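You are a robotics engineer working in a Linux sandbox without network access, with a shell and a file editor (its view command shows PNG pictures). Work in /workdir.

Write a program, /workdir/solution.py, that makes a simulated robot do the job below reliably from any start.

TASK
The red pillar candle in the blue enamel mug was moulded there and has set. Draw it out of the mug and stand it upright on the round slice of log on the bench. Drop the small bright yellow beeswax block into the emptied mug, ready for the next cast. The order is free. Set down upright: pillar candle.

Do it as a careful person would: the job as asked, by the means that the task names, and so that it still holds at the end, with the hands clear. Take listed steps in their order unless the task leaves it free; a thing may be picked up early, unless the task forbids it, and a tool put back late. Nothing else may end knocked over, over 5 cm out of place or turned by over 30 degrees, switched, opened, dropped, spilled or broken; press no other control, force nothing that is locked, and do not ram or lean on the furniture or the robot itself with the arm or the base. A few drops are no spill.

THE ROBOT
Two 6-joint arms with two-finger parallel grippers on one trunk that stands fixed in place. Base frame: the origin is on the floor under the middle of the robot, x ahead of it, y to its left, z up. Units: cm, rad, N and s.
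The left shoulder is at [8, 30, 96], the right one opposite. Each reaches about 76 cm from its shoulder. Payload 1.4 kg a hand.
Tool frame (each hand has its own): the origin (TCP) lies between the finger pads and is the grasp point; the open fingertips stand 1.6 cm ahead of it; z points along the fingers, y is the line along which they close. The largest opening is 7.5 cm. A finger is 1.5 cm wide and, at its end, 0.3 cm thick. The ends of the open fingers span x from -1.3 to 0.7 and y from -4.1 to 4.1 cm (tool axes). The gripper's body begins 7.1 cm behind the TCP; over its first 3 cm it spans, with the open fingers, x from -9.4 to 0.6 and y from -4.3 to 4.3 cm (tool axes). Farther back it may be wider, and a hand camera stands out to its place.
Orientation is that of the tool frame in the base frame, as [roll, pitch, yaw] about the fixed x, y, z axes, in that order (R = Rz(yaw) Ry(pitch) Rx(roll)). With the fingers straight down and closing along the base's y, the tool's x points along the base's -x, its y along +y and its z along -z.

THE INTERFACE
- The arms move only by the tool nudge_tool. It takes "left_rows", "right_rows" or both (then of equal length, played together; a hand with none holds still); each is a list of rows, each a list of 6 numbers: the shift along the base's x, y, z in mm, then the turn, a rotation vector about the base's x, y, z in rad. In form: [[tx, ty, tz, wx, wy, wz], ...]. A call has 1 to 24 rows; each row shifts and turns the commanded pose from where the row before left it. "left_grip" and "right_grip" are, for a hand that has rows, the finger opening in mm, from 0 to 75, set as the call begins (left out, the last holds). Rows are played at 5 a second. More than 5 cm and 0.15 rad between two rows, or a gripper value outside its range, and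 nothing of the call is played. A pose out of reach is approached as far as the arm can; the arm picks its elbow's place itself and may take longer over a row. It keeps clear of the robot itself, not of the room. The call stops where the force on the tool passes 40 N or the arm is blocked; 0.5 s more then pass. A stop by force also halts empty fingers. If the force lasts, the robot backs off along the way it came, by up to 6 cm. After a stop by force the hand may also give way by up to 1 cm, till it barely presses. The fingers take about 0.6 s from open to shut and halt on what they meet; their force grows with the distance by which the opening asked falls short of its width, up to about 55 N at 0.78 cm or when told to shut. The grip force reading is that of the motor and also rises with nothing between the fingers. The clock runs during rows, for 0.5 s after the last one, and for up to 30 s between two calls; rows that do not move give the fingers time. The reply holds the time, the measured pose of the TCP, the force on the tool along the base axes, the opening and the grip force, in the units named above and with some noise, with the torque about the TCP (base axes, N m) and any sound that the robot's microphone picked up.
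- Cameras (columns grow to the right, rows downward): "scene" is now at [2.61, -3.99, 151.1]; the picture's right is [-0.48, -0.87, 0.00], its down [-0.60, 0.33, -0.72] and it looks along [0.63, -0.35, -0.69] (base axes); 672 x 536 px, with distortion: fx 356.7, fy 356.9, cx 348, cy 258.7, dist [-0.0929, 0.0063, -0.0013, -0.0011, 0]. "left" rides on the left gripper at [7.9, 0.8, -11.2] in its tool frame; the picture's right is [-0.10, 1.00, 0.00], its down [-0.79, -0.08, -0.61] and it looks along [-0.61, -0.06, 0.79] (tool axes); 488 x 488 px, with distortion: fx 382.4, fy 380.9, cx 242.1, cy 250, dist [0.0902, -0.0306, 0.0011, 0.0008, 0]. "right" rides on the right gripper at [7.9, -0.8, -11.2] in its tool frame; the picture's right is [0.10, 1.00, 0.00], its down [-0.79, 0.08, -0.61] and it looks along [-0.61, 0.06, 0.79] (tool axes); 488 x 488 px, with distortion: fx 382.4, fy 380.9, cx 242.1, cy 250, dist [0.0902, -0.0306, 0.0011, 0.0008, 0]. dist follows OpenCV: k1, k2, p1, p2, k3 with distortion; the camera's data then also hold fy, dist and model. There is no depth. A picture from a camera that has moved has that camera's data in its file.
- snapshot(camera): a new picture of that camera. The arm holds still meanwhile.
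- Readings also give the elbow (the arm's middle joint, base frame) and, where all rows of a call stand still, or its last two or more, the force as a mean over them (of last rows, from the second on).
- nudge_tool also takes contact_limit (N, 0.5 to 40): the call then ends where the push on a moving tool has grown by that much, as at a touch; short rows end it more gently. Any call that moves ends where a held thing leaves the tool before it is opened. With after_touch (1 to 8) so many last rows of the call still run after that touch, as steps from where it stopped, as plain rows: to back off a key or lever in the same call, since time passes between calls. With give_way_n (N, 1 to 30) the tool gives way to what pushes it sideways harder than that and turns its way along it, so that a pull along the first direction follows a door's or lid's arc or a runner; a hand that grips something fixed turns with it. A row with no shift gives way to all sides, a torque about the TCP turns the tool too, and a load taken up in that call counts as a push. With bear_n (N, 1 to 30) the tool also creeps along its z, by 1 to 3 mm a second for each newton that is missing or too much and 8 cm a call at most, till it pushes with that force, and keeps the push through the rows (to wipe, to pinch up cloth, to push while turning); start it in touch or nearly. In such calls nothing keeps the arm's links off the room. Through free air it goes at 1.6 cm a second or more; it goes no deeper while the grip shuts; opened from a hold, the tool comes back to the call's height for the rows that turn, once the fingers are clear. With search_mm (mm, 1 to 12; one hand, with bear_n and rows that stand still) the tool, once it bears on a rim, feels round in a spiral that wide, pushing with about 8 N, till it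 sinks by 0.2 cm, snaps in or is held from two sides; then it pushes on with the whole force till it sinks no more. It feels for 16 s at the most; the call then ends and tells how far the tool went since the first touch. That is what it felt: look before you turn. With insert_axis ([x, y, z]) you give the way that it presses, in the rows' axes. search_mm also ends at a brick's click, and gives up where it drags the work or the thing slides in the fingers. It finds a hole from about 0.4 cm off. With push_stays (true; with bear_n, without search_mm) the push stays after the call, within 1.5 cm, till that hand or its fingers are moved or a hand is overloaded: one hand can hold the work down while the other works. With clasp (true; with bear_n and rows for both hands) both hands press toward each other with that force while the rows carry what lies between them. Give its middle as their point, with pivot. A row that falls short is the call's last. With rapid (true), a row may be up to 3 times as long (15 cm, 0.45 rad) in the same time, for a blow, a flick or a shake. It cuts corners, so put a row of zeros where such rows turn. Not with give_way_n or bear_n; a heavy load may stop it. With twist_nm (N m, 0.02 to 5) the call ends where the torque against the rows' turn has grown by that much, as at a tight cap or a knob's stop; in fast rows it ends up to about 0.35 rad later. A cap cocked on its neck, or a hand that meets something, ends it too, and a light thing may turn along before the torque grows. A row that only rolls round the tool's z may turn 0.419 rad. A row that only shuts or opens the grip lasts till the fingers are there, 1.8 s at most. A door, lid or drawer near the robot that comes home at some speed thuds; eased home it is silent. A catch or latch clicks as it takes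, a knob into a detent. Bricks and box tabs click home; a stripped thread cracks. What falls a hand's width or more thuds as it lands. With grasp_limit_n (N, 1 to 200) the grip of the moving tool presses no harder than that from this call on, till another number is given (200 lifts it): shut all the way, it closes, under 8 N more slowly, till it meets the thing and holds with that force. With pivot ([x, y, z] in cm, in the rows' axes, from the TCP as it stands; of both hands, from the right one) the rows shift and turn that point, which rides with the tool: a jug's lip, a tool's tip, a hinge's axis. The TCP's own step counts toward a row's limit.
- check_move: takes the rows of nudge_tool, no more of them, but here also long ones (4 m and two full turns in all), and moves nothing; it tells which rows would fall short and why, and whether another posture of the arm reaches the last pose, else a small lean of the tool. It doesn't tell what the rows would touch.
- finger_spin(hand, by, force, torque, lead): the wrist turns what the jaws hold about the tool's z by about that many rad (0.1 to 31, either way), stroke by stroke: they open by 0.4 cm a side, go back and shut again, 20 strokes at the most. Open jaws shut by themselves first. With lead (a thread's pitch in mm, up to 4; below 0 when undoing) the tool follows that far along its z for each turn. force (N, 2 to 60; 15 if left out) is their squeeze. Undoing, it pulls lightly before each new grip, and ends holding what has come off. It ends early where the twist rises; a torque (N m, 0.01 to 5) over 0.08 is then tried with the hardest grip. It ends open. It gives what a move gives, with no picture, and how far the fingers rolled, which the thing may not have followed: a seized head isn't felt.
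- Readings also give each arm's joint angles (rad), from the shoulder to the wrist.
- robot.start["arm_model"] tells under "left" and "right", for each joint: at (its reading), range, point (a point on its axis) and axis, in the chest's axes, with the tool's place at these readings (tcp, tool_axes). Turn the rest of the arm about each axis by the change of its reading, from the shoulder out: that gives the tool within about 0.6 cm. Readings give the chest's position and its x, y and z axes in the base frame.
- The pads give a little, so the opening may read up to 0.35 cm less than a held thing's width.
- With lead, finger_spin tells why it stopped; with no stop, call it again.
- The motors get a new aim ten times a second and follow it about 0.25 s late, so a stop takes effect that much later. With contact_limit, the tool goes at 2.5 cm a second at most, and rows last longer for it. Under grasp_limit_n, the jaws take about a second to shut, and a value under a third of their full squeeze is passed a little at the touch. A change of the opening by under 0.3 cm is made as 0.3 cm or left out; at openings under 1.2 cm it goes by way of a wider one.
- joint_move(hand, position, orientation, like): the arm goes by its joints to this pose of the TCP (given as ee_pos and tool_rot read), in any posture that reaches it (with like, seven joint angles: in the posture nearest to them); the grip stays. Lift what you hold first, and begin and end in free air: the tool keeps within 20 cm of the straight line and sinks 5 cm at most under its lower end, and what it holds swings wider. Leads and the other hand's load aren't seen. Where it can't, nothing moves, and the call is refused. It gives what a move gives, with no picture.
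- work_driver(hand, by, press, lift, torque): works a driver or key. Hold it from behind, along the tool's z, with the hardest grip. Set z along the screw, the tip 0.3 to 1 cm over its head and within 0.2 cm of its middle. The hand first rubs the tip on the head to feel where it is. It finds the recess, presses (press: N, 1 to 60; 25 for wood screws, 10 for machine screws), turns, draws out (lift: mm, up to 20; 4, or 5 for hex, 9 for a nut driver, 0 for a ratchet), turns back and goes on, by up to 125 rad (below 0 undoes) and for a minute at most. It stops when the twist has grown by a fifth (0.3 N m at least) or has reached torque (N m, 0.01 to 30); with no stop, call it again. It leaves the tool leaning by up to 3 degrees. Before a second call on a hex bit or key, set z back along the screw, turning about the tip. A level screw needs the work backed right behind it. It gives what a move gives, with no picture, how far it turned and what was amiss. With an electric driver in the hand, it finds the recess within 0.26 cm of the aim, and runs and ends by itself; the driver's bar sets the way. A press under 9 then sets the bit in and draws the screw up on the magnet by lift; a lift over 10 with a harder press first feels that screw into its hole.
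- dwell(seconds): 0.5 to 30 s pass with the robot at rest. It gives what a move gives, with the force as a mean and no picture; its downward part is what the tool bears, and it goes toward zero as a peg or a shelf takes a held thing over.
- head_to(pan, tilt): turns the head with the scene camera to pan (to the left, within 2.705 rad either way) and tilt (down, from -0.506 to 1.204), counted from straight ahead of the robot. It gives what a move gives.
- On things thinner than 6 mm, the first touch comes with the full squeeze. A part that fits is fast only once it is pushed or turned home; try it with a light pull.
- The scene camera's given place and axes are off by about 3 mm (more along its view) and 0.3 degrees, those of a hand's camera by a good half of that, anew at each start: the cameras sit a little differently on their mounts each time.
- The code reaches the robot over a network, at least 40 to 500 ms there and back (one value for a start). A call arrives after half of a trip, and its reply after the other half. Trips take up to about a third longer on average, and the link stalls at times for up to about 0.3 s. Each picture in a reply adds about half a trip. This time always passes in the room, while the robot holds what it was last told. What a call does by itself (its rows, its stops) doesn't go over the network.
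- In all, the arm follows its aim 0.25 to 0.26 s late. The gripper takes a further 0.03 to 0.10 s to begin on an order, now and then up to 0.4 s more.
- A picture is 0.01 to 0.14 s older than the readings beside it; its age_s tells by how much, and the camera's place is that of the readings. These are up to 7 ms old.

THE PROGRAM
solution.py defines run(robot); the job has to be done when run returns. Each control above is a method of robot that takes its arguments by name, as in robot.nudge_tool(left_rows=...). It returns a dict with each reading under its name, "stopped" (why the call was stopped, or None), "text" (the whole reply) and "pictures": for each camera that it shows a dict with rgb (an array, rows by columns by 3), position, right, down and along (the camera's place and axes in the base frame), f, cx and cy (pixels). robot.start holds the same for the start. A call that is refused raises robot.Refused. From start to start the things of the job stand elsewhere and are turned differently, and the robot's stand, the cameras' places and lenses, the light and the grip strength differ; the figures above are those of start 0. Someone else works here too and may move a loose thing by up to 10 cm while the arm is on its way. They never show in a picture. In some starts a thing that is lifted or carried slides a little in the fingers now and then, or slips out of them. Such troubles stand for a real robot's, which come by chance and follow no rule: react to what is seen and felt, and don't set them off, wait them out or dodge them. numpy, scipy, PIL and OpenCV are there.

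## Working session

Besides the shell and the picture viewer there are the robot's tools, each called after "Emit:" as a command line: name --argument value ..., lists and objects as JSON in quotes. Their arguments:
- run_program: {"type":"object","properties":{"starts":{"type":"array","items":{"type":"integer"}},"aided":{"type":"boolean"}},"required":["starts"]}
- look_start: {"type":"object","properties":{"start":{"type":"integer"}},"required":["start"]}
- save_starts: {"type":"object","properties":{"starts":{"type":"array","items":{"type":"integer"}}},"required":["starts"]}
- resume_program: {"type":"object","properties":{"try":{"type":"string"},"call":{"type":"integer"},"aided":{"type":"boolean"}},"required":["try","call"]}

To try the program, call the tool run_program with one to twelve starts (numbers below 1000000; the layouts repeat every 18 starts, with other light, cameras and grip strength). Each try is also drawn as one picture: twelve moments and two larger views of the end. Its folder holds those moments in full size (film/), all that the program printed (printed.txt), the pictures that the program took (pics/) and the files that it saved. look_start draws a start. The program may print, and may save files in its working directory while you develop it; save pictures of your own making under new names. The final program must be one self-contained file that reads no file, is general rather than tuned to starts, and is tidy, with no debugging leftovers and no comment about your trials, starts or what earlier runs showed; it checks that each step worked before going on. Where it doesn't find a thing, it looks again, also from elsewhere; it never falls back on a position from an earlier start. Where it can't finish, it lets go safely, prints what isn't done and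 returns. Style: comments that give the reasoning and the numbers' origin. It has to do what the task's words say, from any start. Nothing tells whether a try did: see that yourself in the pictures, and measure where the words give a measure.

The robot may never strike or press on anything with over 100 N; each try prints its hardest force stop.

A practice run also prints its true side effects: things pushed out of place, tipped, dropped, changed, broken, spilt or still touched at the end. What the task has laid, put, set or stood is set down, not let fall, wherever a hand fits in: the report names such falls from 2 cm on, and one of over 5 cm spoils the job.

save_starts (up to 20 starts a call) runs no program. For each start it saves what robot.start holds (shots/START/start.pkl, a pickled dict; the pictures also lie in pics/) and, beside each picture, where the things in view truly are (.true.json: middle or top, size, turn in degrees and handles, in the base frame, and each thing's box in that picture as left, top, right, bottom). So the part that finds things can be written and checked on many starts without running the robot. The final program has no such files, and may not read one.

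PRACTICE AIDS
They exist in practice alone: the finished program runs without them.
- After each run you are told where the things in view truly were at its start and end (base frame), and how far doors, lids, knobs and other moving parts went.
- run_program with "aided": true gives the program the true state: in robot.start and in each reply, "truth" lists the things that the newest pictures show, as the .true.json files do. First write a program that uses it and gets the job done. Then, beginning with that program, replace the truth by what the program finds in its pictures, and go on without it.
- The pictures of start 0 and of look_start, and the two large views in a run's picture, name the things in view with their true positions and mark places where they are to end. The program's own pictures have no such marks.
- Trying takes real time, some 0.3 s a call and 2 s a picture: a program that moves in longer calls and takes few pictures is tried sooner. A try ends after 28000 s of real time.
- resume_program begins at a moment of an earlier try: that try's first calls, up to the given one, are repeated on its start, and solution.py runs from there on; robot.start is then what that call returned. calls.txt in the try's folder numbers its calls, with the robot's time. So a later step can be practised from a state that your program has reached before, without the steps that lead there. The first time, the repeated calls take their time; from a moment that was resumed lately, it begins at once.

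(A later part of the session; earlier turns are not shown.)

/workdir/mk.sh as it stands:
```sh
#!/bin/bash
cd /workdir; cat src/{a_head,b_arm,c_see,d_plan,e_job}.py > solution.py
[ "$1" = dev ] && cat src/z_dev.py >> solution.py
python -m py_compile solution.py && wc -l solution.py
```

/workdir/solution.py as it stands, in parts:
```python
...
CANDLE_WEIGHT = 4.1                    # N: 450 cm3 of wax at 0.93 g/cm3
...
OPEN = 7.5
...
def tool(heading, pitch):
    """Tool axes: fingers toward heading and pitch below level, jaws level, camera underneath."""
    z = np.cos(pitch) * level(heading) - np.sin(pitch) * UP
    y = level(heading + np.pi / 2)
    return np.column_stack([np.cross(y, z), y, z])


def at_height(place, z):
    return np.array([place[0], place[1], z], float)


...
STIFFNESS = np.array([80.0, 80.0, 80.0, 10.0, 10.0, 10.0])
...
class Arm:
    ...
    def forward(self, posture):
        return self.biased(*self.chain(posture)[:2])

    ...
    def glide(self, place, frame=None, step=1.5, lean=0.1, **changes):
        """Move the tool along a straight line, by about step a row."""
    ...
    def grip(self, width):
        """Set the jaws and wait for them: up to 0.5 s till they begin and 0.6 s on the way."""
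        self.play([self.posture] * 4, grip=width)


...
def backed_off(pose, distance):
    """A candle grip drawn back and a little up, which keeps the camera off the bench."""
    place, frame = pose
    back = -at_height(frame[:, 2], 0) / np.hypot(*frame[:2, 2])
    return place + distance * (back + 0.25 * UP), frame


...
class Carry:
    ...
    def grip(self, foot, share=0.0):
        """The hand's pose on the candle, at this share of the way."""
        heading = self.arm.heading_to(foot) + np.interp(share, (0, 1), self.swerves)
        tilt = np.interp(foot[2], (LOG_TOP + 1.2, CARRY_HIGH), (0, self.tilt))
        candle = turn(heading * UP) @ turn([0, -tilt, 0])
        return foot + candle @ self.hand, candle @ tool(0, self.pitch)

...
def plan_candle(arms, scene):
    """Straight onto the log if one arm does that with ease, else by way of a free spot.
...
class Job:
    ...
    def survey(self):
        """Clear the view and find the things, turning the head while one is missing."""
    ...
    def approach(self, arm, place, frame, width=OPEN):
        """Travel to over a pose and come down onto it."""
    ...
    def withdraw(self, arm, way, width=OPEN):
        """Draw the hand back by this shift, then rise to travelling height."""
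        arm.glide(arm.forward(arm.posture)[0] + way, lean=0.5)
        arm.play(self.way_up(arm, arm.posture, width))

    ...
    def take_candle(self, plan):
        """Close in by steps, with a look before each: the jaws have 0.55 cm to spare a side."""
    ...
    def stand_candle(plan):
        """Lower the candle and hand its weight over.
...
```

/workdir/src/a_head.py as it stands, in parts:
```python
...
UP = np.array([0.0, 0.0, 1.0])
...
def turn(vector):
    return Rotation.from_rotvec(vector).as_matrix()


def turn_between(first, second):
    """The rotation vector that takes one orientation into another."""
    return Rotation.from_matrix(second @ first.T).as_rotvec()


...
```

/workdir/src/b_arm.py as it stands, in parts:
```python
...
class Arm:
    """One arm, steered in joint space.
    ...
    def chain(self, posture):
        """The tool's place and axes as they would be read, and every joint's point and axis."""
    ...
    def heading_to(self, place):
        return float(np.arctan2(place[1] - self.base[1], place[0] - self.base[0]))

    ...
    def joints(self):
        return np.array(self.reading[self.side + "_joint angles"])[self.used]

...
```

```bash
cd /workdir && for s in 4 6 8; do echo "== $s"; cut -c1-210 runs/011_start$s/out.txt | sed 's/  */ /g; s/\[ /[/g'; done
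```

```text
== 4
4 survey C [71.5 -6.8 92.6] M [71.5 -6.8] B [59.8 -12.7 93.5] L [59.2 9.9] fill False | C[70.4 -7. 92.6]t0 M[70.4 -7. ]y0 B[59. -12.6 93.5]t0 L[58.8 9.8]
7 fit align take_candle 70 [-1.6 0.1 1.6] [3. -1. -0.] s1.00
9 fit align take_candle 70 [0.1 -0.3 0. ] [1. -0. -1.] s1.00
11 fit align take_candle 70 [0. -0. 0.1] [0. -1. 0.] s1.00
13 took right pitch 16 below 3.6 tilt 0.2 sw (-0.2, 0) cost 6 to [59.2 9.9 93.4] bias [0.9 -0.1 1.9]
16 hold slid 0.0 below 3.6 foot [71.5 -6.9 95.2] w 6.21 | C[70.3 -7. 94.7]t1 M[70.4 -7. ]y0
18 STOP stopped in row 2 (right hand): the arm was blocked; the commanded pose is now the measured one
31 survey C [73.4 -6.4 92.6] M [73.4 -6.4] B [59.8 -12.7 93.5] L [59.2 9.9] fill False | C[71.6 -6.4 92.6]t0 M[71.5 -6.5]y-8 B[59. -12.6 93.5]t0 L[58.8 9.8]
36 fit align take_candle 70 [-0.6 0.2 0. ] [1. 1. 0.] s1.00
42 fit align take_candle 70 [-0.2 0.1 -0.1] [-1. 0. 0.] s1.00
48 fit align take_candle 70 [0.2 0. 0.1] [-0. -1. 0.] s1.00
54 took right pitch 16 below 3.6 tilt 0.2 sw (-0.2, 0) cost 5 to [59.2 9.9 93.4] bias [0.9 -0.4 2.4]
58 hold slid 0.0 below 3.6 foot [73.9 -6.1 95.2] w 6.23 | C[72.1 -6.3 95.2]t2 M[72.7 -6.2]y-
59 STOP stopped in row 5 (right hand): the arm was blocked; the commanded pose is now the measured one
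65 STOP stopped in row 5 (right hand): the arm was blocked; the commanded pose is now the measured one
74 survey C None M [67.4 -7.9] B [59.9 -12.7 93.5] L [59.2 9.9] fill False | C[30.8 -45.7 103. ]t16 M[72.5 -6. ]y-7 B[59. -12.6 93.5]t0 L[58.8 9.8]
80 fit align take_block 70 [0. 0. 0.] [0. 0. 0.] s0.00
80 fit align take_block 30 [0. 0. 0.] [0. 0. 0.] s0.00
80 fit align take_block 120 [3.6 -6.2 2.6] [-6. -5. -6.] s0.56
80 setback in take_block the block is not where the head camera saw it
84 SND heard: thud
93 survey C None M [67.5 -7.8] B [60.1 -12.7 93.5] L [59.2 9.9] fill False | C[12.6 -72.7 -3.8]t90 M[66.6 -7.9]y-1 B[59.2 -12.6 93.5]t0 L[58.8 9.8]
98 fit align take_block 70 [-0.1 0.1 -1.7] [-1. 0. 1.] s1.00
102 fit align take_block 70 [-0.2 0. 0.1] [0. 0. 1.] s1.00
109 took block right size 3.6 op 6.2 z [0.5 0.1 -0.8] drop 5 lay False cost 6 w 3.53
116 fit align sight_mug 70 [-1.4 -0.5 1.7] [-1. -6. 0.] s0.72
116 fit sight_mug drop_block 30 [-1.5 -0.4 0.7] [1. -7. -0.] s0.66
123 release [69.9 -7.4 105. ] | C[12.6 -72.7 -3.8]t90 M[66.7 -7.9]y-1 B[67.9 -7.5 101.4]t61 L[58.8 9.8]
136 survey C None M [67.5 -7.8] B None L [59.2 9.9] fill True | C[12.6 -72.7 -3.8]t90 M[66.6 -7.9]y-1 B[65.6 -7.2 95.6]t90 L[58.8 9.8]
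== 6
4 survey C [62.7 -10.7 92.6] M [62.7 -10.7] B [57.5 -34.7 93.5] L [67.2 8.5] fill False | C[63. -10.7 92.6]t0 M[63. -10.7]y0 B[57.1 -34.3 93.5]t0 L[67.3 8.7]
7 fit align take_candle 70 [0.3 -0.6 0.6] [1. -2. -1.] s1.00
9 fit align take_candle 70 [0.1 0.3 0.2] [0. -1. 0.] s0.98
11 fit align take_candle 70 [0.2 0.2 0.1] [-0. 0. 0.] s0.97
13 took left pitch 16 below 3.6 tilt 0.2 sw (0, 0) cost 3 to [67.2 8.5 93.4] bias [0.7 -0.3 -0.4]
16 hold slid 0.0 below 3.6 foot [62.8 -10.7 95. ] w 6.14 | C[62.7 -11. 94.6]t0 M[63. -10
19 hold slid 0.0 below 3.6 foot [62.6 -10.9 98.6] w 6.14 | C[62.3 -10.7 98. ]t4 M[63. -10
21 STOP stopped in row 2 (left hand): the arm was blocked; the commanded pose is now the measured one
34 survey C [63.7 -11.9 92.6] M [63.7 -11.9] B [57.5 -34.7 93.5] L [67.3 8.5] fill False | C[63.9 -11.8 92.6]t0 M[63.6 -11.8]y13 B[57.1 -34.3 93.5]t0 L[67.3 8.7]
39 fit align take_candle 70 [-0.3 -0.4 -0.2] [-0. 1. -1.] s1.00
43 fit align take_candle 70 [0.1 0.3 0. ] [0. -1. 0.] s1.00
47 fit align take_candle 70 [0.3 0.2 0.2] [0. -0. 0.] s1.00
53 took left pitch 12 below 3.6 tilt 0.2 sw (0, 0) cost 5 to [67.3 8.5 93.4] bias [0.7 -0.5 -0.3]
58 hold slid 0.0 below 3.6 foot [63.8 -12.1 95.5] w 6.14 | C[63.6 -12. 95.3]t0 M[63.9 -12
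62 hold slid 0.0 below 3.6 foot [64.1 -12.3 100.2] w 6.14 | C[63.4 -11.8 99.9]t6 M[64.3 -12
69 hold slid 0.0 below 3.6 foot [64.1 -12. 105.5] w 6.14 | C[62.6 -11.2 105. ]t13 M[64.3 -1
78 hold slid 0.0 below 3.6 foot [67.2 8.7 97.4] w 6.14 | C[66.7 8.6 97.4]t3 M[64.3 -12.5]
91 survey C [68.2 8.2 93.4] M [64.8 -12.6] B [57.5 -34.6 93.5] L [67.2 8.5] fill False | C[68. 8.3 93.4]t0 M[64.3 -12.5]y15 B[57.1 -34.3 93.5]t0 L[67.3 8.7]
95 fit align take_block 70 [-0.1 0.1 0.6] [-1. -0. 2.] s1.00
99 fit align take_block 70 [-0.1 -0.3 -0.2] [-1. -0. -0.] s1.00
104 took block right size 3.6 op 6.2 z [0.3 -0.4 -0.9] drop 9 lay False cost 4 w 3.53
109 fit align sight_mug 70 [-0.2 0.4 0.9] [-1. 1. 1.] s1.00
109 fit sight_mug drop_block 30 [-0.1 0.5 1.1] [0. -1. 0.] s0.65
114 release [66.5 -12.6 102.4] | C[68. 8.3 93.4]t0 M[64.3 -12.5]y15 B[65.4 -12.9 100.6]t52 L[67.3 8.7]
120 survey C [68.2 8.2 93.4] M [64.6 -12.7] B None L [67.2 8.5] fill True | C[68. 8.3 93.4]t0 M[64.3 -12.6]y15 B[63.8 -13.7 95.6]t90 L[67.3 8.7]
== 8
4 survey C [59. -11.9 92.6] M [59. -11.9] B [55.7 -24.1 93.5] L [68. 13.4] fill False | C[59.2 -12. 92.6]t0 M[59.2 -12. ]y0 B[55.5 -24.1 93.5]t0 L[67.9 13.4]
7 fit align take_candle 70 [0.4 -0.5 1.4] [0. -2. -1.] s1.00
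9 fit align take_candle 70 [0.1 0.1 -0. ] [1. -1. -0.] s0.96
11 fit align take_candle 70 [0.1 -0. 0.2] [-0. -1. -0.] s0.98
13 took left pitch 16 below 3.6 tilt 0.1 sw (0, 0) cost 1 to [68. 13.4 93.4] bias [1.3 -0.1 -0.3]
15 STOP stopped in row 5 (left hand): the held thing left the tool; the commanded pose is now the measured one
20 survey C [59. -12. 92.6] M [59. -12.] B [55.7 -24.1 93.5] L [68. 13.4] fill False | C[59.3 -12.1 92.6]t0 M[59.2 -12. ]y0 B[55.5 -24.1 93.5]t0 L[67.9 13.4]
23 fit align take_candle 70 [-0.1 0.1 -0.2] [-0. 1. 0.] s1.00
25 fit align take_candle 70 [0. 0. -0.] [0. -1. -0.] s0.94
27 fit align take_candle 70 [0.1 -0.1 0.1] [-0. -1. -0.] s0.98
29 took left pitch 16 below 3.6 tilt 0.1 sw (0, 0) cost 1 to [68. 13.4 93.4] bias [1.3 -0.1 -0.3]
32 hold slid 0.0 below 3.6 foot [59.3 -12.1 95.4] w 6.16 | C[59.3 -12.1 95. ]t1 M[59.2 -12
34 hold slid 0.0 below 3.6 foot [59.2 -12. 97.9] w 6.16 | C[59.1 -11.9 97.5]t2 M[59.2 -12
37 hold slid 0.0 below 3.6 foot [59.1 -12. 104.2] w 6.16 | C[58.7 -11.6 104. ]t6 M[59.2 -12
42 hold slid 0.0 below 3.6 foot [68.1 13.4 96.8] w 6.09 | C[67.8 13.1 96.6]t4 M[59.2 -12. ]
51 survey C [70.1 12.4 93.4] M [59.4 -12. ] B [55.7 -24.1 93.5] L [68. 13.3] fill False | C[69.5 12.3 93.4]t0 M[59.2 -12. ]y0 B[55.5 -24.1 93.5]t0 L[67.9 13.4]
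55 fit align take_block 70 [0.1 -0.1 0.3] [2. -1. -0.] s1.00
61 fit align take_block 70 [-0. 0.3 0. ] [1. -1. -0.] s1.00
64 took block right size 3.6 op 6.2 z [0.1 0.5 -0.8] drop 5 lay False cost 6 w 3.53
69 fit align sight_mug 70 [-1.3 0. 1.2] [3. 0. -1.] s1.00
69 fit sight_mug drop_block 30 [-1.4 -0.2 1. ] [3. -0. -1.] s0.64
73 release [62.1 -11.2 103. ] | C[69.5 12.3 93.4]t0 M[59.2 -12. ]y0 B[60.6 -11.9 100.9]t51 L[67.9 13.4]
79 survey C [70.1 12.4 93.4] M [59.4 -12. ] B None L [68. 13.3] fill True | C[69.5 12.3 93.4]t0 M[59.1 -12. ]y0 B[58.2 -12.9 95.6]t90 L[67.9 13.4]
82 fit align take_candle 70 [-1.2 0.1 -0.5] [1. 2. -0.] s0.99
84 fit align take_candle 70 [-0.2 -0. -0.2] [0. 1. -0.] s0.98
86 fit align take_candle 70 [0.2 -0.1 0. ] [0. -0. -0.] s0.95
88 took left pitch 20 below 3.6 tilt 0 sw (0, 0) cost 0 to [68. 13.3 93.4] bias [0.7 0.1 0.5]
92 hold slid 0.0 below 3.6 foot [70.4 12.3 95.5] w 6.16 | C[69.6 12.4 95.2]t1 M[59.1 -12. ]
94 hold slid 0.0 below 3.6 foot [70.4 12.3 97.4] w 6.16 | C[69.6 12.3 97.1]t1 M[59.1 -12. ]
95 hold slid 0.0 below 3.6 foot [70.4 12.3 97.4] w 6.16 | C[69.6 12.3 97.1]t1 M[59.1 -12. ]
99 hold slid 0.0 below 3.6 foot [68.3 13.3 97.1] w 6.16 | C[67.4 13. 96.7]t1 M[59.1 -12. ]
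109 survey C [68.1 13. 93.4] M [59.4 -12. ] B None L [68. 13.4] fill True | C[67.6 12.9 93.4]t0 M[59.1 -12. ]y0 B[58.2 -12.9 95.6]t90 L[67.9 13.4]
```

View /workdir/runs/011_start4/film.png

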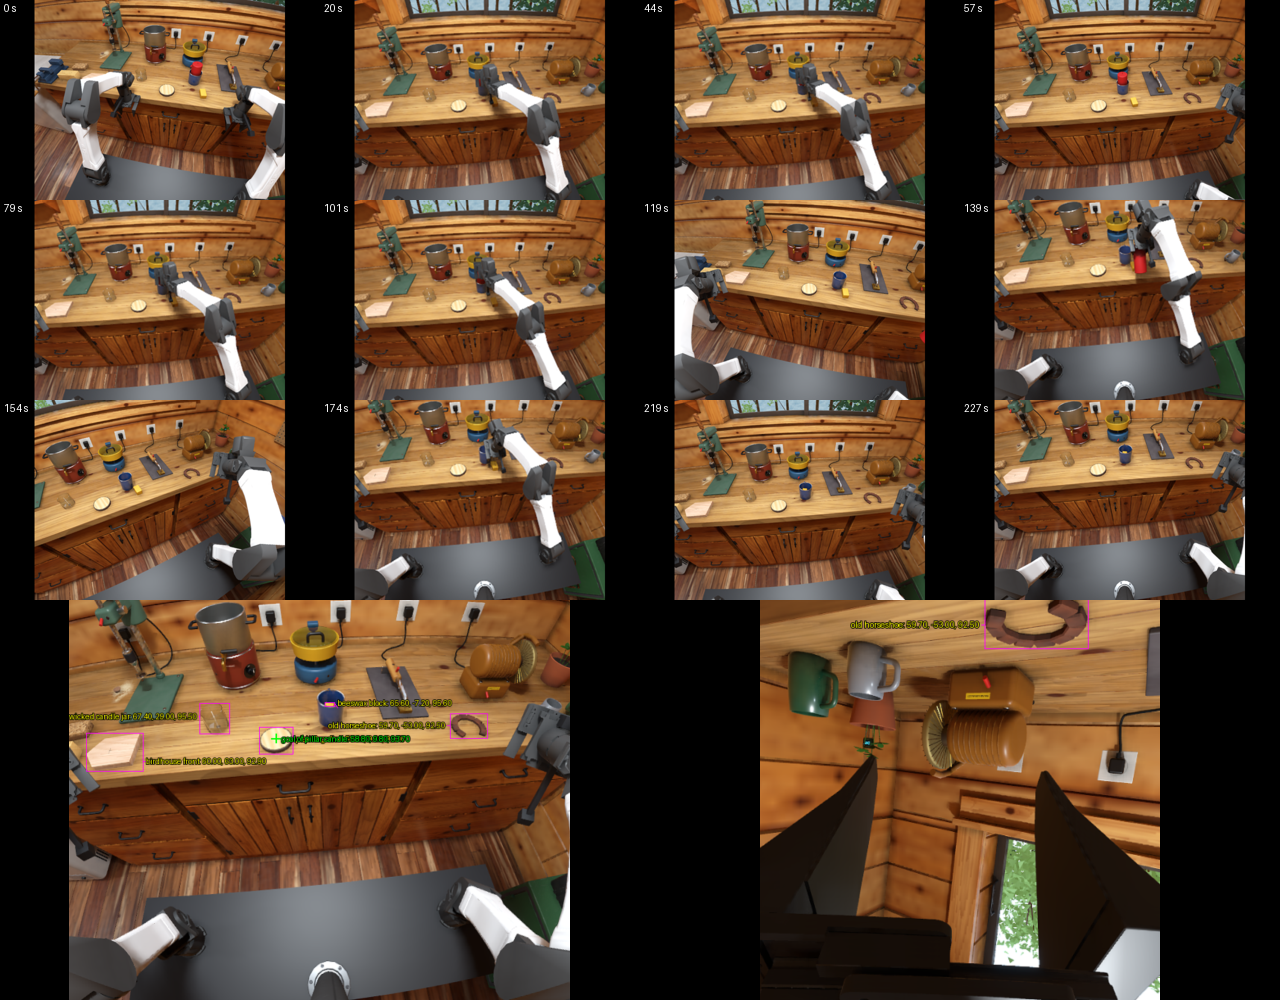

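```bash
cd /workdir && sed -n '13,24p;54,68p' runs/011_start4/calls.txt | cut -c1-260; echo; sed -n '14,23p' runs/011_start6/calls.txt | cut -c1-260; ls runs/011_start4/pics | head -5
```

```text
13 24.6 s nudge_tool
14 26.6 s nudge_tool
15 28.5 s nudge_tool
16 28.9 s snapshot
17 30.9 s nudge_tool
18 32.7 s nudge_tool
19 34.6 s nudge_tool
20 35.9 s nudge_tool
21 37.1 s nudge_tool
22 38.4 s nudge_tool
23 39.7 s nudge_tool
24 41.6 s nudge_tool
54 91.1 s nudge_tool
55 93.2 s nudge_tool
56 95.0 s nudge_tool
57 96.3 s nudge_tool
58 96.7 s snapshot
59 99.3 s nudge_tool
60 101.2 s nudge_tool
61 102.5 s nudge_tool
62 103.7 s nudge_tool
63 105.0 s nudge_tool
64 106.3 s nudge_tool
65 108.7 s nudge_tool
66 114.4 s nudge_tool
67 115.8 s nudge_tool
68 116.2 s snapshot

14 25.0 s nudge_tool
15 26.7 s nudge_tool
16 26.9 s snapshot
17 28.8 s nudge_tool
18 30.0 s nudge_tool
19 30.2 s snapshot
20 32.0 s nudge_tool
21 33.8 s nudge_tool
22 36.4 s nudge_tool
23 37.5 s nudge_tool
000_left.json
000_left.png
000_right.json
000_right.png
000_scene.json
```

```bash
cd /workdir && cat >> src/z_dev.py <<'EOF'
TR=open('trace.txt','w',buffering=1); _play=Arm.play
def play(a,path,**k):
    cmd=None
    try:
        oldr=a.restart
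        def rs(): 
            nonlocal cmd; cmd=(a.command,a.posture,a.trim,a.push); oldr()
        a.restart=rs
        _play(a,path,**k)
    finally:
        del a.restart
        (cp,cf),po,tr,pu=cmd or (a.command,a.posture,a.trim,a.push)
        ee=np.array(a.reading[a.side+'_ee_pos']); fk,ff=a.chain(a.joints())[:2]; hd=turn(-a.heading_to(ee)*UP)
        i=lambda v:np.round(100*v).astype(int)
        print(RR[0].n,sys._getframe(1).f_code.co_name[:6],len(path),'el%.2f'%po[2],'err',i(po-a.joints()),'trim',i(tr),'push',np.round(pu).astype(int),'miss',hd@(a.chain(po)[0]-fk),'cmd-ee',hd@(cp-ee),'%.0fdeg'%np.degrees(np.linalg.norm(turn_between(ff,cf))),'fk-ee',hd@(fk-ee),'F',hd@a.reading[a.side+'_force'],'STOP' if cmd else '',file=TR)
Arm.play=play
EOF
./mk.sh dev
```

```text
1343 solution.py
```

Emit:
run_program --starts '[4]' --aided true

```text
start 4: the program ran to its end; ended at 324 s after 196 calls; force stops 0; side effects: candle on the floor; candle was dropped, not set down; pillar candle was let fall 102 cm into its place; picture: runs/012_start4/film.png
truly, at the start (base frame, cm): pillar candle middle [70.4, -7.0, 99.6], turned -90.0 degrees; plain log slice middle [58.8, 9.8, 92.7], turned -162.0 degrees; beeswax block middle [59.0, -12.6, 93.5], turned -173.0 degrees; wicked candle jar middle [67.4, 29.0, 95.5], turned -90.0 degrees; beeswax block middle [68.6, 32.0, 73.0], turned -98.0 degrees; beeswax block middle [68.5, 23.1, 73.0], turned -100.0 degrees; beeswax block middle [68.5, -22.1, 73.0], turned -94.0 degrees; beeswax block middle [68.5, 41.1, 73.0], turned -100.0 degrees; birdhouse front middle [60.0, 63.0, 92.9], turned 2.0 degrees; enamel mug middle [72.3, -7.0, 96.3], turned 0.0 degrees; electric branding iron middle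 [79.2, -33.0, 95.6], turned 0.0 degrees; craft drawer middle [73.3, 6.0, 74.5], slid to 0.0 (shut 0.0, open 42.0)
truly, at the end (base frame, cm): plain log slice middle [58.8, 9.8, 92.7], turned -162.0 degrees; beeswax block middle [69.0, -6.7, 95.6], turned 168.0 degrees; birdhouse front middle [60.0, 63.0, 92.9], turned 2.0 degrees; old horseshoe middle [59.7, -53.0, 92.5], turned -90.0 degrees; wicked candle jar middle [67.4, 29.0, 95.5], turned -90.0 degrees
truly, parts that move: craft drawer slides from 0 (shut) to 420 (open) mm: 0 at the start, 0 to 0 on the way, 0 at the end; tumbler lid turns from 0 (shut) to 100 (open) degrees: -0 at the start, -0 to -0 on the way, -0 at the end; wax spigot turns from 0 (shut) to 80 (open) degrees: 0 at the start, 0 to 0 on the way, 0 at the end; wax melter dial turns from 0 (shut) to 90 (open) degrees: 0 at the start, 0 to 0 on the way, 0 at the end
Looking again: the right arm stopped: stopped in row 2 (right hand): the arm was blocked; the commanded pose is now the measured one
Looking again: the right arm stopped: stopped in row 2 (right hand): the arm was blocked; the commanded pose is now the measured one
Looking again: the right arm stopped: stopped in row 4 (right hand): the arm was blocked; the commanded pose is now the measured one
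Looking again: the fingers missed the block
Not done: the candle does not stand on the log (not found: candle)
```

```bash
cd /workdir && sed 's/  */ /g; s/\[ /[/g' runs/012_start4/trace.txt | sed -n '3,17p;27,50p'; grep -c . runs/012_start4/trace.txt; grep STOP runs/012_start4/trace.txt | sed 's/  */ /g; s/\[ /[/g'
```

```text
5 travel 18 el1.41 err [0 -1 2 -2 0 0] trim [0 0 0 0 0 0] push [1 1 -1 -1 1 1] miss [-0.2 -0.1 0.1] cmd-ee [0.2 0.1 -0. ] 1deg fk-ee [-0. 0. -0.1] F [-7.7 -1.8 -3.4] 
6 approa 4 el1.50 err [0 -1 0 0 0 0] trim [0 0 0 0 0 0] push [1 1 1 -1 1 1] miss [-0. -0.1 0.3] cmd-ee [0.1 0. -0.6] 0deg fk-ee [0.1 -0. 0.1] F [1. 0.5 2.5] 
8 glide 4 el1.37 err [0 0 -1 1 0 0] trim [0 0 0 0 0 0] push [-1 1 -1 -1 -1 1] miss [0. -0.1 -0.1] cmd-ee [0.4 -0.2 -0.3] 0deg fk-ee [0. 0. 0.] F [2.7 2.2 1.1] 
10 glide 5 el1.19 err [0 0 0 0 0 0] trim [0 0 0 0 0 0] push [-1 1 -1 1 -1 1] miss [0. -0.1 -0.1] cmd-ee [0.2 -0.3 -0.6] 1deg fk-ee [0. -0. 0.] F [-13. -0.4 -3.2] 
12 glide 5 el0.98 err [0 0 0 -1 0 -1] trim [0 0 0 0 0 0] push [-1 1 -1 1 -1 -1] miss [0.1 -0. -0. ] cmd-ee [0.2 -0.3 -0.6] 1deg fk-ee [-0. -0.1 0. ] F [-9.3 0.2 -2.3] 
13 grip 4 el0.98 err [0 0 0 -1 0 0] trim [0 0 0 0 0 0] push [-1 1 -1 1 -1 -1] miss [0.1 -0.1 -0.1] cmd-ee [0.2 -0.2 -0.6] 1deg fk-ee [0. 0. 0.] F [-8.8 -0. -0.1] 
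14 lift_c 5 el0.98 err [0 0 1 0 0 0] trim [0 0 0 0 0 0] push [-1 1 -1 1 -1 -1] miss [-0. -0. -0.3] cmd-ee [0.7 -0.2 4.5] 8deg fk-ee [0. 0.1 -0.1] F [3.3 0.6 -0.2] 
15 glide 5 el0.91 err [0 0 -1 0 0 0] trim [0 0 0 0 0 0] push [-1 -1 -1 1 0 -1] miss [0.1 0.1 0.4] cmd-ee [0.2 -0.1 6.8] 10deg fk-ee [0. -0. -0.1] F [-10.8 0.2 -9.7] 
17 glide 5 el0.96 err [0 0 -1 1 0 0] trim [0 0 0 0 0 0] push [1 -1 1 -1 1 -1] miss [-0.1 0.2 0.4] cmd-ee [-0.2 0.3 6.6] 10deg fk-ee [0. 0. 0.] F [16.6 -0.2 0.2] 
19 glide 5 el1.00 err [0 0 0 0 0 -1] trim [0 0 0 0 0 0] push [1 -1 1 -1 1 -1] miss [-0.1 0. 0.3] cmd-ee [-0.5 0.2 6.5] 10deg fk-ee [-0. 0.1 0. ] F [9.1 0.4 -0.6] 
20 glide 5 el1.03 err [0 -1 -1 1 0 0] trim [0 0 0 0 0 0] push [1 -1 1 -1 1 -1] miss [-0.1 -0.2 0.5] cmd-ee [-0.8 -0. 6.6] 10deg fk-ee [-0. 0. 0.] F [9.9 -0.2 -0.5] 
21 settle 2 el1.03 err [0 -1 -1 -6 0 0] trim [0 0 0 0 0 0] push [-1 -1 -1 1 1 -1] miss [0.3 0.1 2.6] cmd-ee [-0.7 -0.2 9.5] 14deg fk-ee [0. 0. 0.] F [-0.6 0.6 -1.2] STOP
22 glide 13 el0.93 err [0 2 1 7 -1 0] trim [0 0 0 0 0 0] push [-1 1 -1 1 -1 1] miss [-0.5 0.1 -3.1] cmd-ee [0.2 -0.2 1.7] 3deg fk-ee [0. -0.1 -0.1] F [-6.8 0.2 -4.3] 
23 settle 2 el0.93 err [0 0 0 1 0 -1] trim [0 1 0 6 -1 0] push [-1 1 1 1 -1 1] miss [-0. -0. -0.2] cmd-ee [0.2 -0.2 1.5] 2deg fk-ee [-0. -0. 0.] F [-9.7 -0.2 -6.2] 
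24 glide 5 el1.00 err [0 0 1 5 0 -1] trim [0 1 0 0 -1 0] push [-1 1 1 -1 -1 1] miss [-0.6 -0.1 -1.4] cmd-ee [0.2 -0.1 2.6] 4deg fk-ee [-0. 0. -0.1] F [5.3 0.2 -1.5] 
35 settle 2 el1.50 err [0 0 0 1 0 0] trim [0 3 -1 5 1 -2] push [1 1 -1 1 0 -1] miss [0. 0. -0.1] cmd-ee [0. 0.3 -2.8] 5deg fk-ee [0. 0. 0.] F [-5.1 -0.4 -1.4] 
37 glide 6 el1.27 err [0 3 -2 5 0 0] trim [0 0 0 1 0 -2] push [1 1 -1 1 -1 -1] miss [-0. 0. -2.2] cmd-ee [0. 0.3 -2.8] 5deg fk-ee [-0. -0. -0.] F [-11. 0.3 -3.8] 
38 settle 2 el1.27 err [0 1 -1 1 0 0] trim [0 2 -1 5 0 -2] push [1 1 -1 1 -1 -1] miss [0. -0.1 -0.5] cmd-ee [-0. 0.3 -3. ] 5deg fk-ee [0. 0.1 -0. ] F [-4.5 -0.1 -2.3] 
39 settle 2 el1.27 err [0 1 -1 1 0 0] trim [0 3 -2 6 0 -2] push [1 1 -1 1 -1 -1] miss [0. -0. -0.2] cmd-ee [-0. 0.2 -3. ] 6deg fk-ee [0. 0. 0.1] F [-4.1 -0.4 -0.6] 
41 glide 5 el1.08 err [0 3 -2 6 0 0] trim [0 0 0 1 0 -2] push [1 1 -1 1 -1 -1] miss [-0. -0.1 -2.3] cmd-ee [0.1 0.2 -3.1] 5deg fk-ee [0. 0. -0.] F [-13.9 -0.8 -3.2] 
42 settle 2 el1.08 err [0 1 -1 1 0 0] trim [0 3 -2 5 0 -2] push [1 1 -1 1 1 -1] miss [0. -0.1 -0.3] cmd-ee [-0. 0.1 -3. ] 5deg fk-ee [0. 0.1 -0.1] F [-13.6 -0.3 -3.5] 
43 settle 2 el1.08 err [0 0 0 0 -1 0] trim [0 4 -3 6 1 -2] push [1 1 -1 1 1 -1] miss [0.1 0. -0.3] cmd-ee [-0. 0.1 -3.2] 5deg fk-ee [0. 0.1 0. ] F [-6.4 -0.3 -1.3] 
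44 settle 2 el1.08 err [0 0 -2 2 0 0] trim [0 4 -3 6 0 -2] push [1 1 1 -1 -1 -1] miss [0.1 -0. 0.5] cmd-ee [0.1 0.1 -3.1] 5deg fk-ee [0. 0.1 0. ] F [1.9 -1.2 1. ] 
45 settle 2 el1.08 err [0 0 -1 1 0 0] trim [0 4 -3 7 0 -2] push [1 1 -1 1 -1 -1] miss [0.1 0.2 0.3] cmd-ee [0.1 0.1 -2.9] 5deg fk-ee [0. -0. -0.] F [-7.1 -0.4 -2.2] 
47 glide 5 el0.82 err [0 3 -3 7 0 -1] trim [0 0 0 0 0 -1] push [1 1 -1 1 0 -1] miss [-0.1 -0. -2.3] cmd-ee [-0. 0.1 -3. ] 5deg fk-ee [0. 0.1 -0. ] F [-16.4 1. -4.4] 
48 settle 2 el0.82 err [0 2 -3 3 0 0] trim [0 3 -3 6 0 -2] push [1 1 -1 1 1 -1] miss [0.1 -0.1 -0.4] cmd-ee [-0.1 -0.1 -3.1] 6deg fk-ee [-0. -0. -0.] F [0.1 0.1 1. ] 
49 settle 2 el0.82 err [0 0 1 1 0 0] trim [0 4 -5 7 0 -2] push [1 1 -1 1 1 -1] miss [-0.2 0.1 -0.5] cmd-ee [-0.1 -0. -3. ] 5deg fk-ee [0. -0.1 0.1] F [-8.9 0.4 -3.1] 
50 settle 2 el0.82 err [0 0 2 0 0 0] trim [0 4 -5 7 0 -2] push [1 -1 1 1 1 1] miss [-0.1 0. -0.5] cmd-ee [-0.4 0.1 -2.4] 5deg fk-ee [0. -0. 0.] F [0.8 0.9 -1. ] 
51 settle 2 el0.82 err [0 0 0 0 -1 0] trim [0 4 -4 7 1 -2] push [1 -1 1 1 1 1] miss [-0. -0. 0.3] cmd-ee [-0.4 0.1 -2. ] 4deg fk-ee [0. 0. 0.] F [6.4 -0.9 0.3] 
52 grip 4 el0.82 err [0 0 -1 0 -1 0] trim [0 4 -4 7 1 -2] push [1 -1 1 1 1 1] miss [0. -0. 0.4] cmd-ee [-0.4 0.1 -1.9] 4deg fk-ee [0. 0. 0.] F [5.6 -0.4 1. ] 
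53 lift_c 5 el0.82 err [0 0 1 0 0 0] trim [0 4 -4 7 1 -2] push [1 -1 1 1 1 1] miss [-0.1 0. -0.4] cmd-ee [0.4 0.1 2.8] 4deg fk-ee [0. 0. -0.] F [-13. 0.3 -7.2] 
54 glide 5 el0.73 err [0 0 0 6 -1 0] trim [0 3 0 0 1 -2] push [1 -1 -1 1 1 1] miss [-0.5 -0. -1.3] cmd-ee [0.1 0.1 3.1] 4deg fk-ee [0. 0. -0.] F [-12.8 -0.3 -7.9] 
55 settle 2 el0.73 err [0 0 0 3 0 0] trim [0 3 0 5 1 -2] push [1 -1 -1 1 -1 -1] miss [-0.2 -0.1 -0.7] cmd-ee [0. 0. 2.5] 3deg fk-ee [0. 0. 0.] F [-1.2 -0.1 -4.1] 
56 settle 2 el0.73 err [0 0 0 0 0 0] trim [0 3 0 7 1 -3] push [1 -1 -1 1 -1 -1] miss [0. -0.1 -0.2] cmd-ee [0.2 -0.1 2.4] 4deg fk-ee [0. -0. 0.] F [4. -1. -3.2] 
58 glide 5 el0.81 err [0 -1 4 4 0 0] trim [0 0 0 0 1 -3] push [1 -1 1 -1 -1 -1] miss [-0.6 0. -1.7] cmd-ee [-0.7 -0. 4.3] 6deg fk-ee [0. 0. -0.1] F [7.3 -0.2 -2.3] 
59 settle 2 el0.81 err [0 2 -3 4 0 0] trim [0 -1 3 1 0 -2] push [1 -1 1 1 -1 1] miss [-0. -0. -0.5] cmd-ee [-0.5 0.1 4.3] 5deg fk-ee [-0. 0.1 0.1] F [11.4 -0.9 -0.7] 
60 settle 2 el0.81 err [0 2 -2 1 0 0] trim [0 -1 2 5 0 -2] push [1 1 -1 1 -1 1] miss [0.2 -0.1 -0.5] cmd-ee [0. 0. 2.7] 4deg fk-ee [0. 0.1 -0. ] F [-4.8 0.5 -6.6] 
62 glide 5 el0.87 err [0 -1 4 5 0 0] trim [0 0 0 0 0 -2] push [1 -1 1 -1 -1 1] miss [-0.5 0.2 -2.2] cmd-ee [-0.9 0.1 4. ] 5deg fk-ee [0. -0. 0.] F [18.2 0.5 2.2] 
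63 settle 2 el0.87 err [0 0 -1 3 1 0] trim [0 -1 3 2 0 -3] push [1 -1 1 1 1 1] miss [-0.2 0.1 -0.5] cmd-ee [-0.8 0.2 4. ] 5deg fk-ee [0. -0. 0.1] F [9.9 0.4 -1.6] 
149
21 settle 2 el1.03 err [0 -1 -1 -6 0 0] trim [0 0 0 0 0 0] push [-1 -1 -1 1 1 -1] miss [0.3 0.1 2.6] cmd-ee [-0.7 -0.2 9.5] 14deg fk-ee [0. 0. 0.] F [-0.6 0.6 -1.2] STOP
66 settle 2 el0.91 err [0 -1 -2 -6 0 0] trim [1 -3 5 1 1 -3] push [1 -1 1 1 1 1] miss [0.3 -0. 2.5] cmd-ee [-0.9 0.3 7.4] 11deg fk-ee [0. 0.1 -0. ] F [1.8 -0.4 -2.1] STOP
105 settle 2 el0.76 err [0 -2 -1 -3 1 0] trim [-1 0 2 7 -1 3] push [1 -1 1 1 1 1] miss [0.1 -0.1 2.3] cmd-ee [-0.4 0. 5.6] 7deg fk-ee [0. 0.1 0.1] F [1.6 0.2 -0.4] STOP
106 glide 3 el0.77 err [0 -1 2 -4 0 0] trim [0 0 0 0 0 0] push [0 0 1 -1 1 1] miss [0.1 0. 0.8] cmd-ee [0.2 -0.1 6.4] 11deg fk-ee [0. -0. -0.] F [1.8 -0.4 -0.5] STOP
```

```bash
cd /workdir && cat src/{a_head,b_arm,c_see,d_plan,e_job}.py > solution.py && cat >> solution.py <<'EOF'

def run(robot):
    np.set_printoptions(precision=2,suppress=True,linewidth=190,legacy='1.25')
    out=open('out.txt','w',buffering=1)
    job=Job(robot); job.survey(); plan=plan_candle(job.arms,job.scene); arm=plan.arm
    job.approach(arm,*backed_off(plan.grip(plan.spot),11)); job.take_candle(plan)
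    def show(tag):
        p,f=arm.chain(arm.joints())[:2]
        print(tag,'ee',p,'gap',arm.command[0]-p,'%.3f'%np.linalg.norm(turn_between(f,arm.command[1])),'miss',arm.chain(arm.posture)[0]-p,'t',arm.reading['time'],file=out)
    def resync(load):
        q=arm.joints(); arm.posture=q
        place,_,points,axes=arm.chain(q); sag=load*np.cross(axes,place-points)[:,2]/100/STIFFNESS
        arm.command=arm.chain(q+sag)[:2]; arm.load=load
        like=np.array(arm.reading[arm.side+'_joint angles']); like[arm.used]=q+sag
        try:
            arm.reading=robot.joint_move(hand=arm.side,position=arm.command[0].tolist(),orientation=Rotation.from_matrix(arm.command[1]).as_euler('xyz').tolist(),like=like.tolist())
            print('  jm',arm.reading['stopped'],arm.reading['text'][:150].replace('\n',' '),file=out)
        except robot.Refused as e: print('refused',e,file=out)
        show('resynced')
    arm.play([arm.posture]*5,load=CANDLE_WEIGHT); show('loaded')
    print(list(arm.reading.keys()),file=out)
    for z in (95,97,99):
        arm.glide(*plan.grip(at_height(plan.spot,z)),step=0.8); show('up')
        for n in (1,2,3,6):
            try: arm.play([arm.posture]*n); show(f' still {n}')
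            except Setback as e: print(e,file=out); show('stopped'); resync(CANDLE_WEIGHT); break
    job.stand_candle(plan); show('stood'); arm.grip(OPEN)
    place, frame = arm.forward(arm.posture); job.withdraw(arm, backed_off((place, frame), 9)[0] - place)
    arm.grip(0)
    for pitch in (0.55,0.9):
        spot=np.array([57.,-30+10*pitch,93.5]); fr=tool(arm.heading_to(spot),pitch)
        job.approach(arm,spot+2*UP,fr); show('over')
        try:
            for d in np.arange(3,12,0.5):
                arm.glide(spot-d*UP,fr); arm.play([arm.posture]*5)
                if d>4: show(f'press {d} F{arm.reading[arm.side+"_force"]}')
        except Setback as e: print(e,file=out); resync(0)
        job.withdraw(arm,3*UP); show('away')
EOF
```

```text
(no output)
```

Emit:
run_program --starts '[4]' --aided true

```text
start 4: the program ran to its end; ended at 193 s after 114 calls; force stops 1, the hardest at 40 N; side effects: none; picture: runs/013_start4/film.png
truly, at the start (base frame, cm): pillar candle middle [70.4, -7.0, 99.6], turned -90.0 degrees; plain log slice middle [58.8, 9.8, 92.7], turned -162.0 degrees; beeswax block middle [59.0, -12.6, 93.5], turned -173.0 degrees; wicked candle jar middle [67.4, 29.0, 95.5], turned -90.0 degrees; beeswax block middle [68.6, 32.0, 73.0], turned -98.0 degrees; beeswax block middle [68.5, 23.1, 73.0], turned -100.0 degrees; beeswax block middle [68.5, -22.1, 73.0], turned -94.0 degrees; beeswax block middle [68.5, 41.1, 73.0], turned -100.0 degrees; birdhouse front middle [60.0, 63.0, 92.9], turned 2.0 degrees; enamel mug middle [72.3, -7.0, 96.3], turned 0.0 degrees; electric branding iron middle [79.2, -33.0, 95.6], turned 0.0 degrees; craft drawer middle [73.3, 6.0, 74.5], slid to 0.0 (shut 0.0, open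 42.0)
truly, at the end (base frame, cm): pillar candle middle [70.8, -6.7, 99.6], turned -88.0 degrees; plain log slice middle [58.8, 9.8, 92.7], turned -162.0 degrees; beeswax block middle [59.0, -12.6, 93.5], turned -173.0 degrees; camp mug top [70.7, -6.9, 92.6], turned -1.0 degrees; enamel mug middle [72.6, -7.0, 96.3], turned -1.0 degrees; electric branding iron middle [79.2, -33.0, 95.6], turned 0.0 degrees; branding iron switch middle [82.0, -33.0, 99.4], turned to -0.0 degrees (shut 0.0, open 50.0); tumbler switch middle [84.0, -4.5, 95.6], turned to 0.0 degrees (shut 0.0, open 50.0); birdhouse front middle [60.0, 63.0, 92.9], turned 2.0 degrees; tumbler lid middle [92.5, -5.0, 107.2], turned to -0.0 degrees (shut 0.0, open 100.0); stone tumbler middle [94.2, -5.0, 99.9], turned -90.0 degrees; wicked candle jar middle [67.4, 29.0, 95.5], turned -90.0 degrees; craft drawer middle [73.3, 6.0, 74.5], slid to 0.0 (shut 0.0, open 42.0)
truly, parts that move: craft drawer slides from 0 (shut) to 420 (open) mm: 0 at the start, 0 to 0 on the way, 0 at the end; tumbler lid turns from 0 (shut) to 100 (open) degrees: -0 at the start, -0 to -0 on the way, -0 at the end; wax spigot turns from 0 (shut) to 80 (open) degrees: 0 at the start, 0 to 0 on the way, 0 at the end; wax melter dial turns from 0 (shut) to 90 (open) degrees: 0 at the start, 0 to 0 on the way, 0 at the end; wire wheel switch turns from 0 (shut) to 50 (open) degrees: -0 at the start, -0 to -0 on the way, -0 at the end; branding iron switch turns from 0 (shut) to 50 (open) degrees: -0 at the start, -0 to -0 on the way, -0 at the end; tumbler switch turns from 0 (shut) to 50 (open) degrees: 0 at the start, 0 to 0 on the way, 0 at the end
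```

```bash
cd /workdir && sed 's/  */ /g; s/\[ /[/g' runs/013_start4/out.txt | cut -c1-420
```

```text
loaded ee [70.76 -6.85 104.75] gap [0.73 0.01 4.51] 0.129 miss [0.03 -0.02 -0.4 ] t 26.3
['stopped', 'text', 'time', 'left_ee_pos', 'left_tool_rot', 'left_force', 'left_wrist_torque', 'left_width', 'left_grasp_force', 'left_joint angles', 'left_elbow', 'right_ee_pos', 'right_tool_rot', 'right_force', 'right_wrist_torque', 'right_width', 'right_grasp_force', 'right_joint angles', 'right_elbow', "right joints allow a turn about the tool's z of", 'chest position', 'chest axes', 'head pan, tilt', 'truth', 'p
up ee [70.64 -6.91 106.6 ] gap [0.44 -0.03 5.77] 0.146 miss [0.05 0.03 0.14] t 28.2
 still 1 ee [70.64 -6.89 106.6 ] gap [0.45 -0.05 5.77] 0.146 miss [0.06 0.01 0.14] t 29.3
 still 2 ee [70.64 -6.89 106.6 ] gap [0.45 -0.05 5.77] 0.146 miss [0.06 0.01 0.14] t 30.5
 still 3 ee [70.65 -6.89 106.7 ] gap [0.43 -0.05 5.67] 0.144 miss [0.04 0. 0.04] t 32.0
 still 6 ee [70.65 -6.89 106.7 ] gap [0.43 -0.05 5.67] 0.144 miss [0.04 0. 0.04] t 34.1
up ee [70.29 -6.98 108.39] gap [-0.08 -0.02 6.41] 0.161 miss [-0.1 0.02 0.31] t 35.8
 still 1 ee [70.29 -6.98 108.39] gap [-0.08 -0.02 6.41] 0.161 miss [-0.1 0.02 0.31] t 36.8
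 still 2 ee [70.27 -6.99 108.52] gap [-0.06 -0.01 6.28] 0.159 miss [-0.07 0.03 0.17] t 38.1
 still 3 ee [70.26 -6.99 108.43] gap [-0.05 -0. 6.37] 0.161 miss [-0.06 0.04 0.27] t 39.6
 still 6 ee [70.23 -6.86 108.47] gap [-0.02 -0.14 6.33] 0.159 miss [-0.03 -0.1 0.22] t 41.7
up ee [69.77 -7.12 110.15] gap [-0.29 0.14 6.6 ] 0.166 miss [-0.06 0.1 0.47] t 43.4
 still 1 ee [69.77 -7.12 110.15] gap [-0.29 0.14 6.6 ] 0.166 miss [-0.06 0.1 0.47] t 44.4
 still 2 ee [69.72 -7. 110.11] gap [-0.24 0.02 6.65] 0.167 miss [-0.01 -0.02 0.52] t 45.7
 still 3 ee [69.72 -7. 110.11] gap [-0.24 0.02 6.65] 0.167 miss [-0.01 -0.02 0.52] t 47.2
 still 6 ee [69.69 -7.01 110.24] gap [-0.21 0.03 6.51] 0.165 miss [0.02 -0.01 0.39] t 49.2
stood ee [70.95 -6.71 104.54] gap [-0.01 -0.04 -0.09] 0.003 miss [-0.01 -0.04 -0.09] t 57.5
over ee [55.96 -24.66 97.04] gap [-0.15 -0.04 -0.62] 0.009 miss [-0.09 0.1 0.17] t 70.4
press 4.5 F[-6.8, -0.7, 9.3] ee [57.08 -24.39 94.09] gap [-1.41 -0.31 -4.13] 0.114 miss [-1.22 -0.17 -3.38] t 83.6
press 5.0 F[-6.4, 0.0, 9.4] ee [57.24 -24.43 94.11] gap [-1.58 -0.28 -4.65] 0.133 miss [-1.38 -0.13 -3.89] t 86.8
press 5.5 F[-7.1, -0.3, 11.4] ee [57.51 -24.4 94.04] gap [-1.85 -0.31 -5.08] 0.150 miss [-1.64 -0.16 -4.32] t 90.0
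press 6.0 F[-7.3, -1.2, 11.2] ee [57.66 -24.39 93.98] gap [-2.01 -0.32 -5.52] 0.162 miss [-1.79 -0.17 -4.77] t 93.1
press 6.5 F[-8.6, -0.5, 11.2] ee [57.92 -24.43 94. ] gap [-2.29 -0.28 -6.03] 0.180 miss [-2.06 -0.12 -5.28] t 96.3
press 7.0 F[-8.6, -1.0, 11.5] ee [58.15 -24.41 93.94] gap [-2.53 -0.3 -6.47] 0.197 miss [-2.29 -0.15 -5.73] t 99.5
press 7.5 F[-8.9, -0.1, 12.2] ee [58.34 -24.29 93.9 ] gap [-2.72 -0.43 -6.92] 0.213 miss [-2.48 -0.27 -6.18] t 102.7
press 8.0 F[-8.9, -1.3, 12.0] ee [58.54 -24.27 93.83] gap [-2.93 -0.45 -7.35] 0.229 miss [-2.67 -0.29 -6.61] t 105.8
press 8.5 F[-10.3, 0.5, 13.2] ee [58.79 -24.24 93.81] gap [-3.19 -0.47 -7.83] 0.246 miss [-2.92 -0.31 -7.1 ] t 109.0
press 9.0 F[-9.1, -1.3, 12.7] ee [58.99 -24.17 93.73] gap [-3.4 -0.55 -8.25] 0.260 miss [-3.13 -0.39 -7.52] t 112.2
press 9.5 F[-9.6, -0.7, 13.0] ee [59.2 -24.2 93.74] gap [-3.62 -0.51 -8.75] 0.277 miss [-3.34 -0.36 -8.02] t 115.3
press 10.0 F[-9.8, -1.3, 14.7] ee [59.4 -24.29 93.69] gap [-3.82 -0.43 -9.2 ] 0.294 miss [-3.53 -0.27 -8.48] t 118.5
press 10.5 F[-10.3, -1.2, 15.0] ee [59.56 -24.28 93.66] gap [-4. -0.44 -9.66] 0.312 miss [-3.7 -0.28 -8.94] t 121.6
press 11.0 F[-11.3, -0.8, 13.9] ee [59.76 -24.15 93.54] gap [-4.2 -0.57 -10.05] 0.325 miss [-3.89 -0.41 -9.33] t 124.8
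press 11.5 F[-10.3, -0.6, 13.8] ee [59.97 -24.13 93.45] gap [-4.42 -0.59 -10.45] 0.343 miss [-4.11 -0.43 -9.74] t 127.9
away ee [55.94 -24.56 105.86] gap [-0.19 -0.14 0.98] 0.016 miss [-0.08 -0. 0.18] t 132.9
over ee [56.44 -20.93 97.25] gap [0.03 -0.03 1.26] 0.029 miss [0.08 -0.09 0.25] t 138.5
press 4.5 F[-4.9, -1.5, 14.9] ee [56.58 -20.97 94.14] gap [-0.2 -0. -3.91] 0.052 miss [-0.07 -0.05 -3.14] t 151.8
press 5.0 F[-6.5, -1.2, 15.7] ee [56.51 -20.88 93.98] gap [-0.15 -0.1 -4.26] 0.051 miss [0. -0.14 -3.48] t 154.9
press 5.5 F[-7.7, -1.6, 16.9] ee [56.56 -20.98 94.04] gap [-0.2 -0. -4.82] 0.061 miss [-0.04 -0.04 -4.04] t 158.1
press 6.0 F[-9.3, -1.6, 18.3] ee [56.51 -20.88 93.97] gap [-0.16 -0.1 -5.25] 0.068 miss [0.01 -0.14 -4.47] t 161.2
press 6.5 F[-10.6, -1.5, 19.4] ee [56.54 -20.9 93.98] gap [-0.2 -0.09 -5.77] 0.075 miss [-0.02 -0.13 -4.98] t 164.3
press 7.0 F[-11.9, -2.7, 20.7] ee [56.54 -20.89 93.94] gap [-0.21 -0.09 -6.23] 0.079 miss [-0.02 -0.13 -5.44] t 167.5
press 7.5 F[-14.9, -2.6, 23.2] ee [56.54 -21. 93.86] gap [-0.22 0.01 -6.65] 0.082 miss [-0.02 -0.02 -5.86] t 170.7
press 8.0 F[-16.3, -3.4, 24.2] ee [56.52 -20.9 93.72] gap [-0.21 -0.09 -7.02] 0.081 miss [-0. -0.12 -6.22] t 173.8
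press 8.5 F[-16.5, -3.8, 25.7] ee [56.47 -20.91 93.28] gap [-0.17 -0.08 -7.07] 0.082 miss [0.05 -0.11 -6.28] t 177.0
press 9.0 F[-18.5, -4.4, 26.5] ee [56.5 -20.9 93.33] gap [-0.21 -0.09 -7.62] 0.086 miss [0.02 -0.12 -6.83] t 180.2
press 9.5 F[-20.9, -4.6, 28.4] ee [56.52 -20.9 93.21] gap [-0.24 -0.1 -8. ] 0.086 miss [0. -0.12 -7.21] t 183.3
press 10.0 F[-19.8, -2.8, 28.6] ee [56.77 -20.75 93.23] gap [-0.5 -0.25 -8.52] 0.103 miss [-0.25 -0.27 -7.73] t 186.5
the right arm stopped: stopped in row 2 (right hand): the force on the tool passed its limit at 40 N (the readings are from after the stop); the commanded pose is now the measured one
 jm None time: 189.1 left_ee_pos: [32.2, 48.16, 109.13] left_tool_rot: [-3.137, 0.878, -2.531] left_force: [0.5, -0.3, 0.0] left_wrist_torque: [-0.01, -0.02, -
resynced ee [57.02 -21.05 94.43] gap [-0.02 0.02 -0.1 ] 0.002 miss [-0.02 0.02 -0.1 ] t 189.1
away ee [56.92 -21.05 103.98] gap [0.16 0.04 0.1 ] 0.007 miss [0.09 0.02 0.48] t 192.9
```

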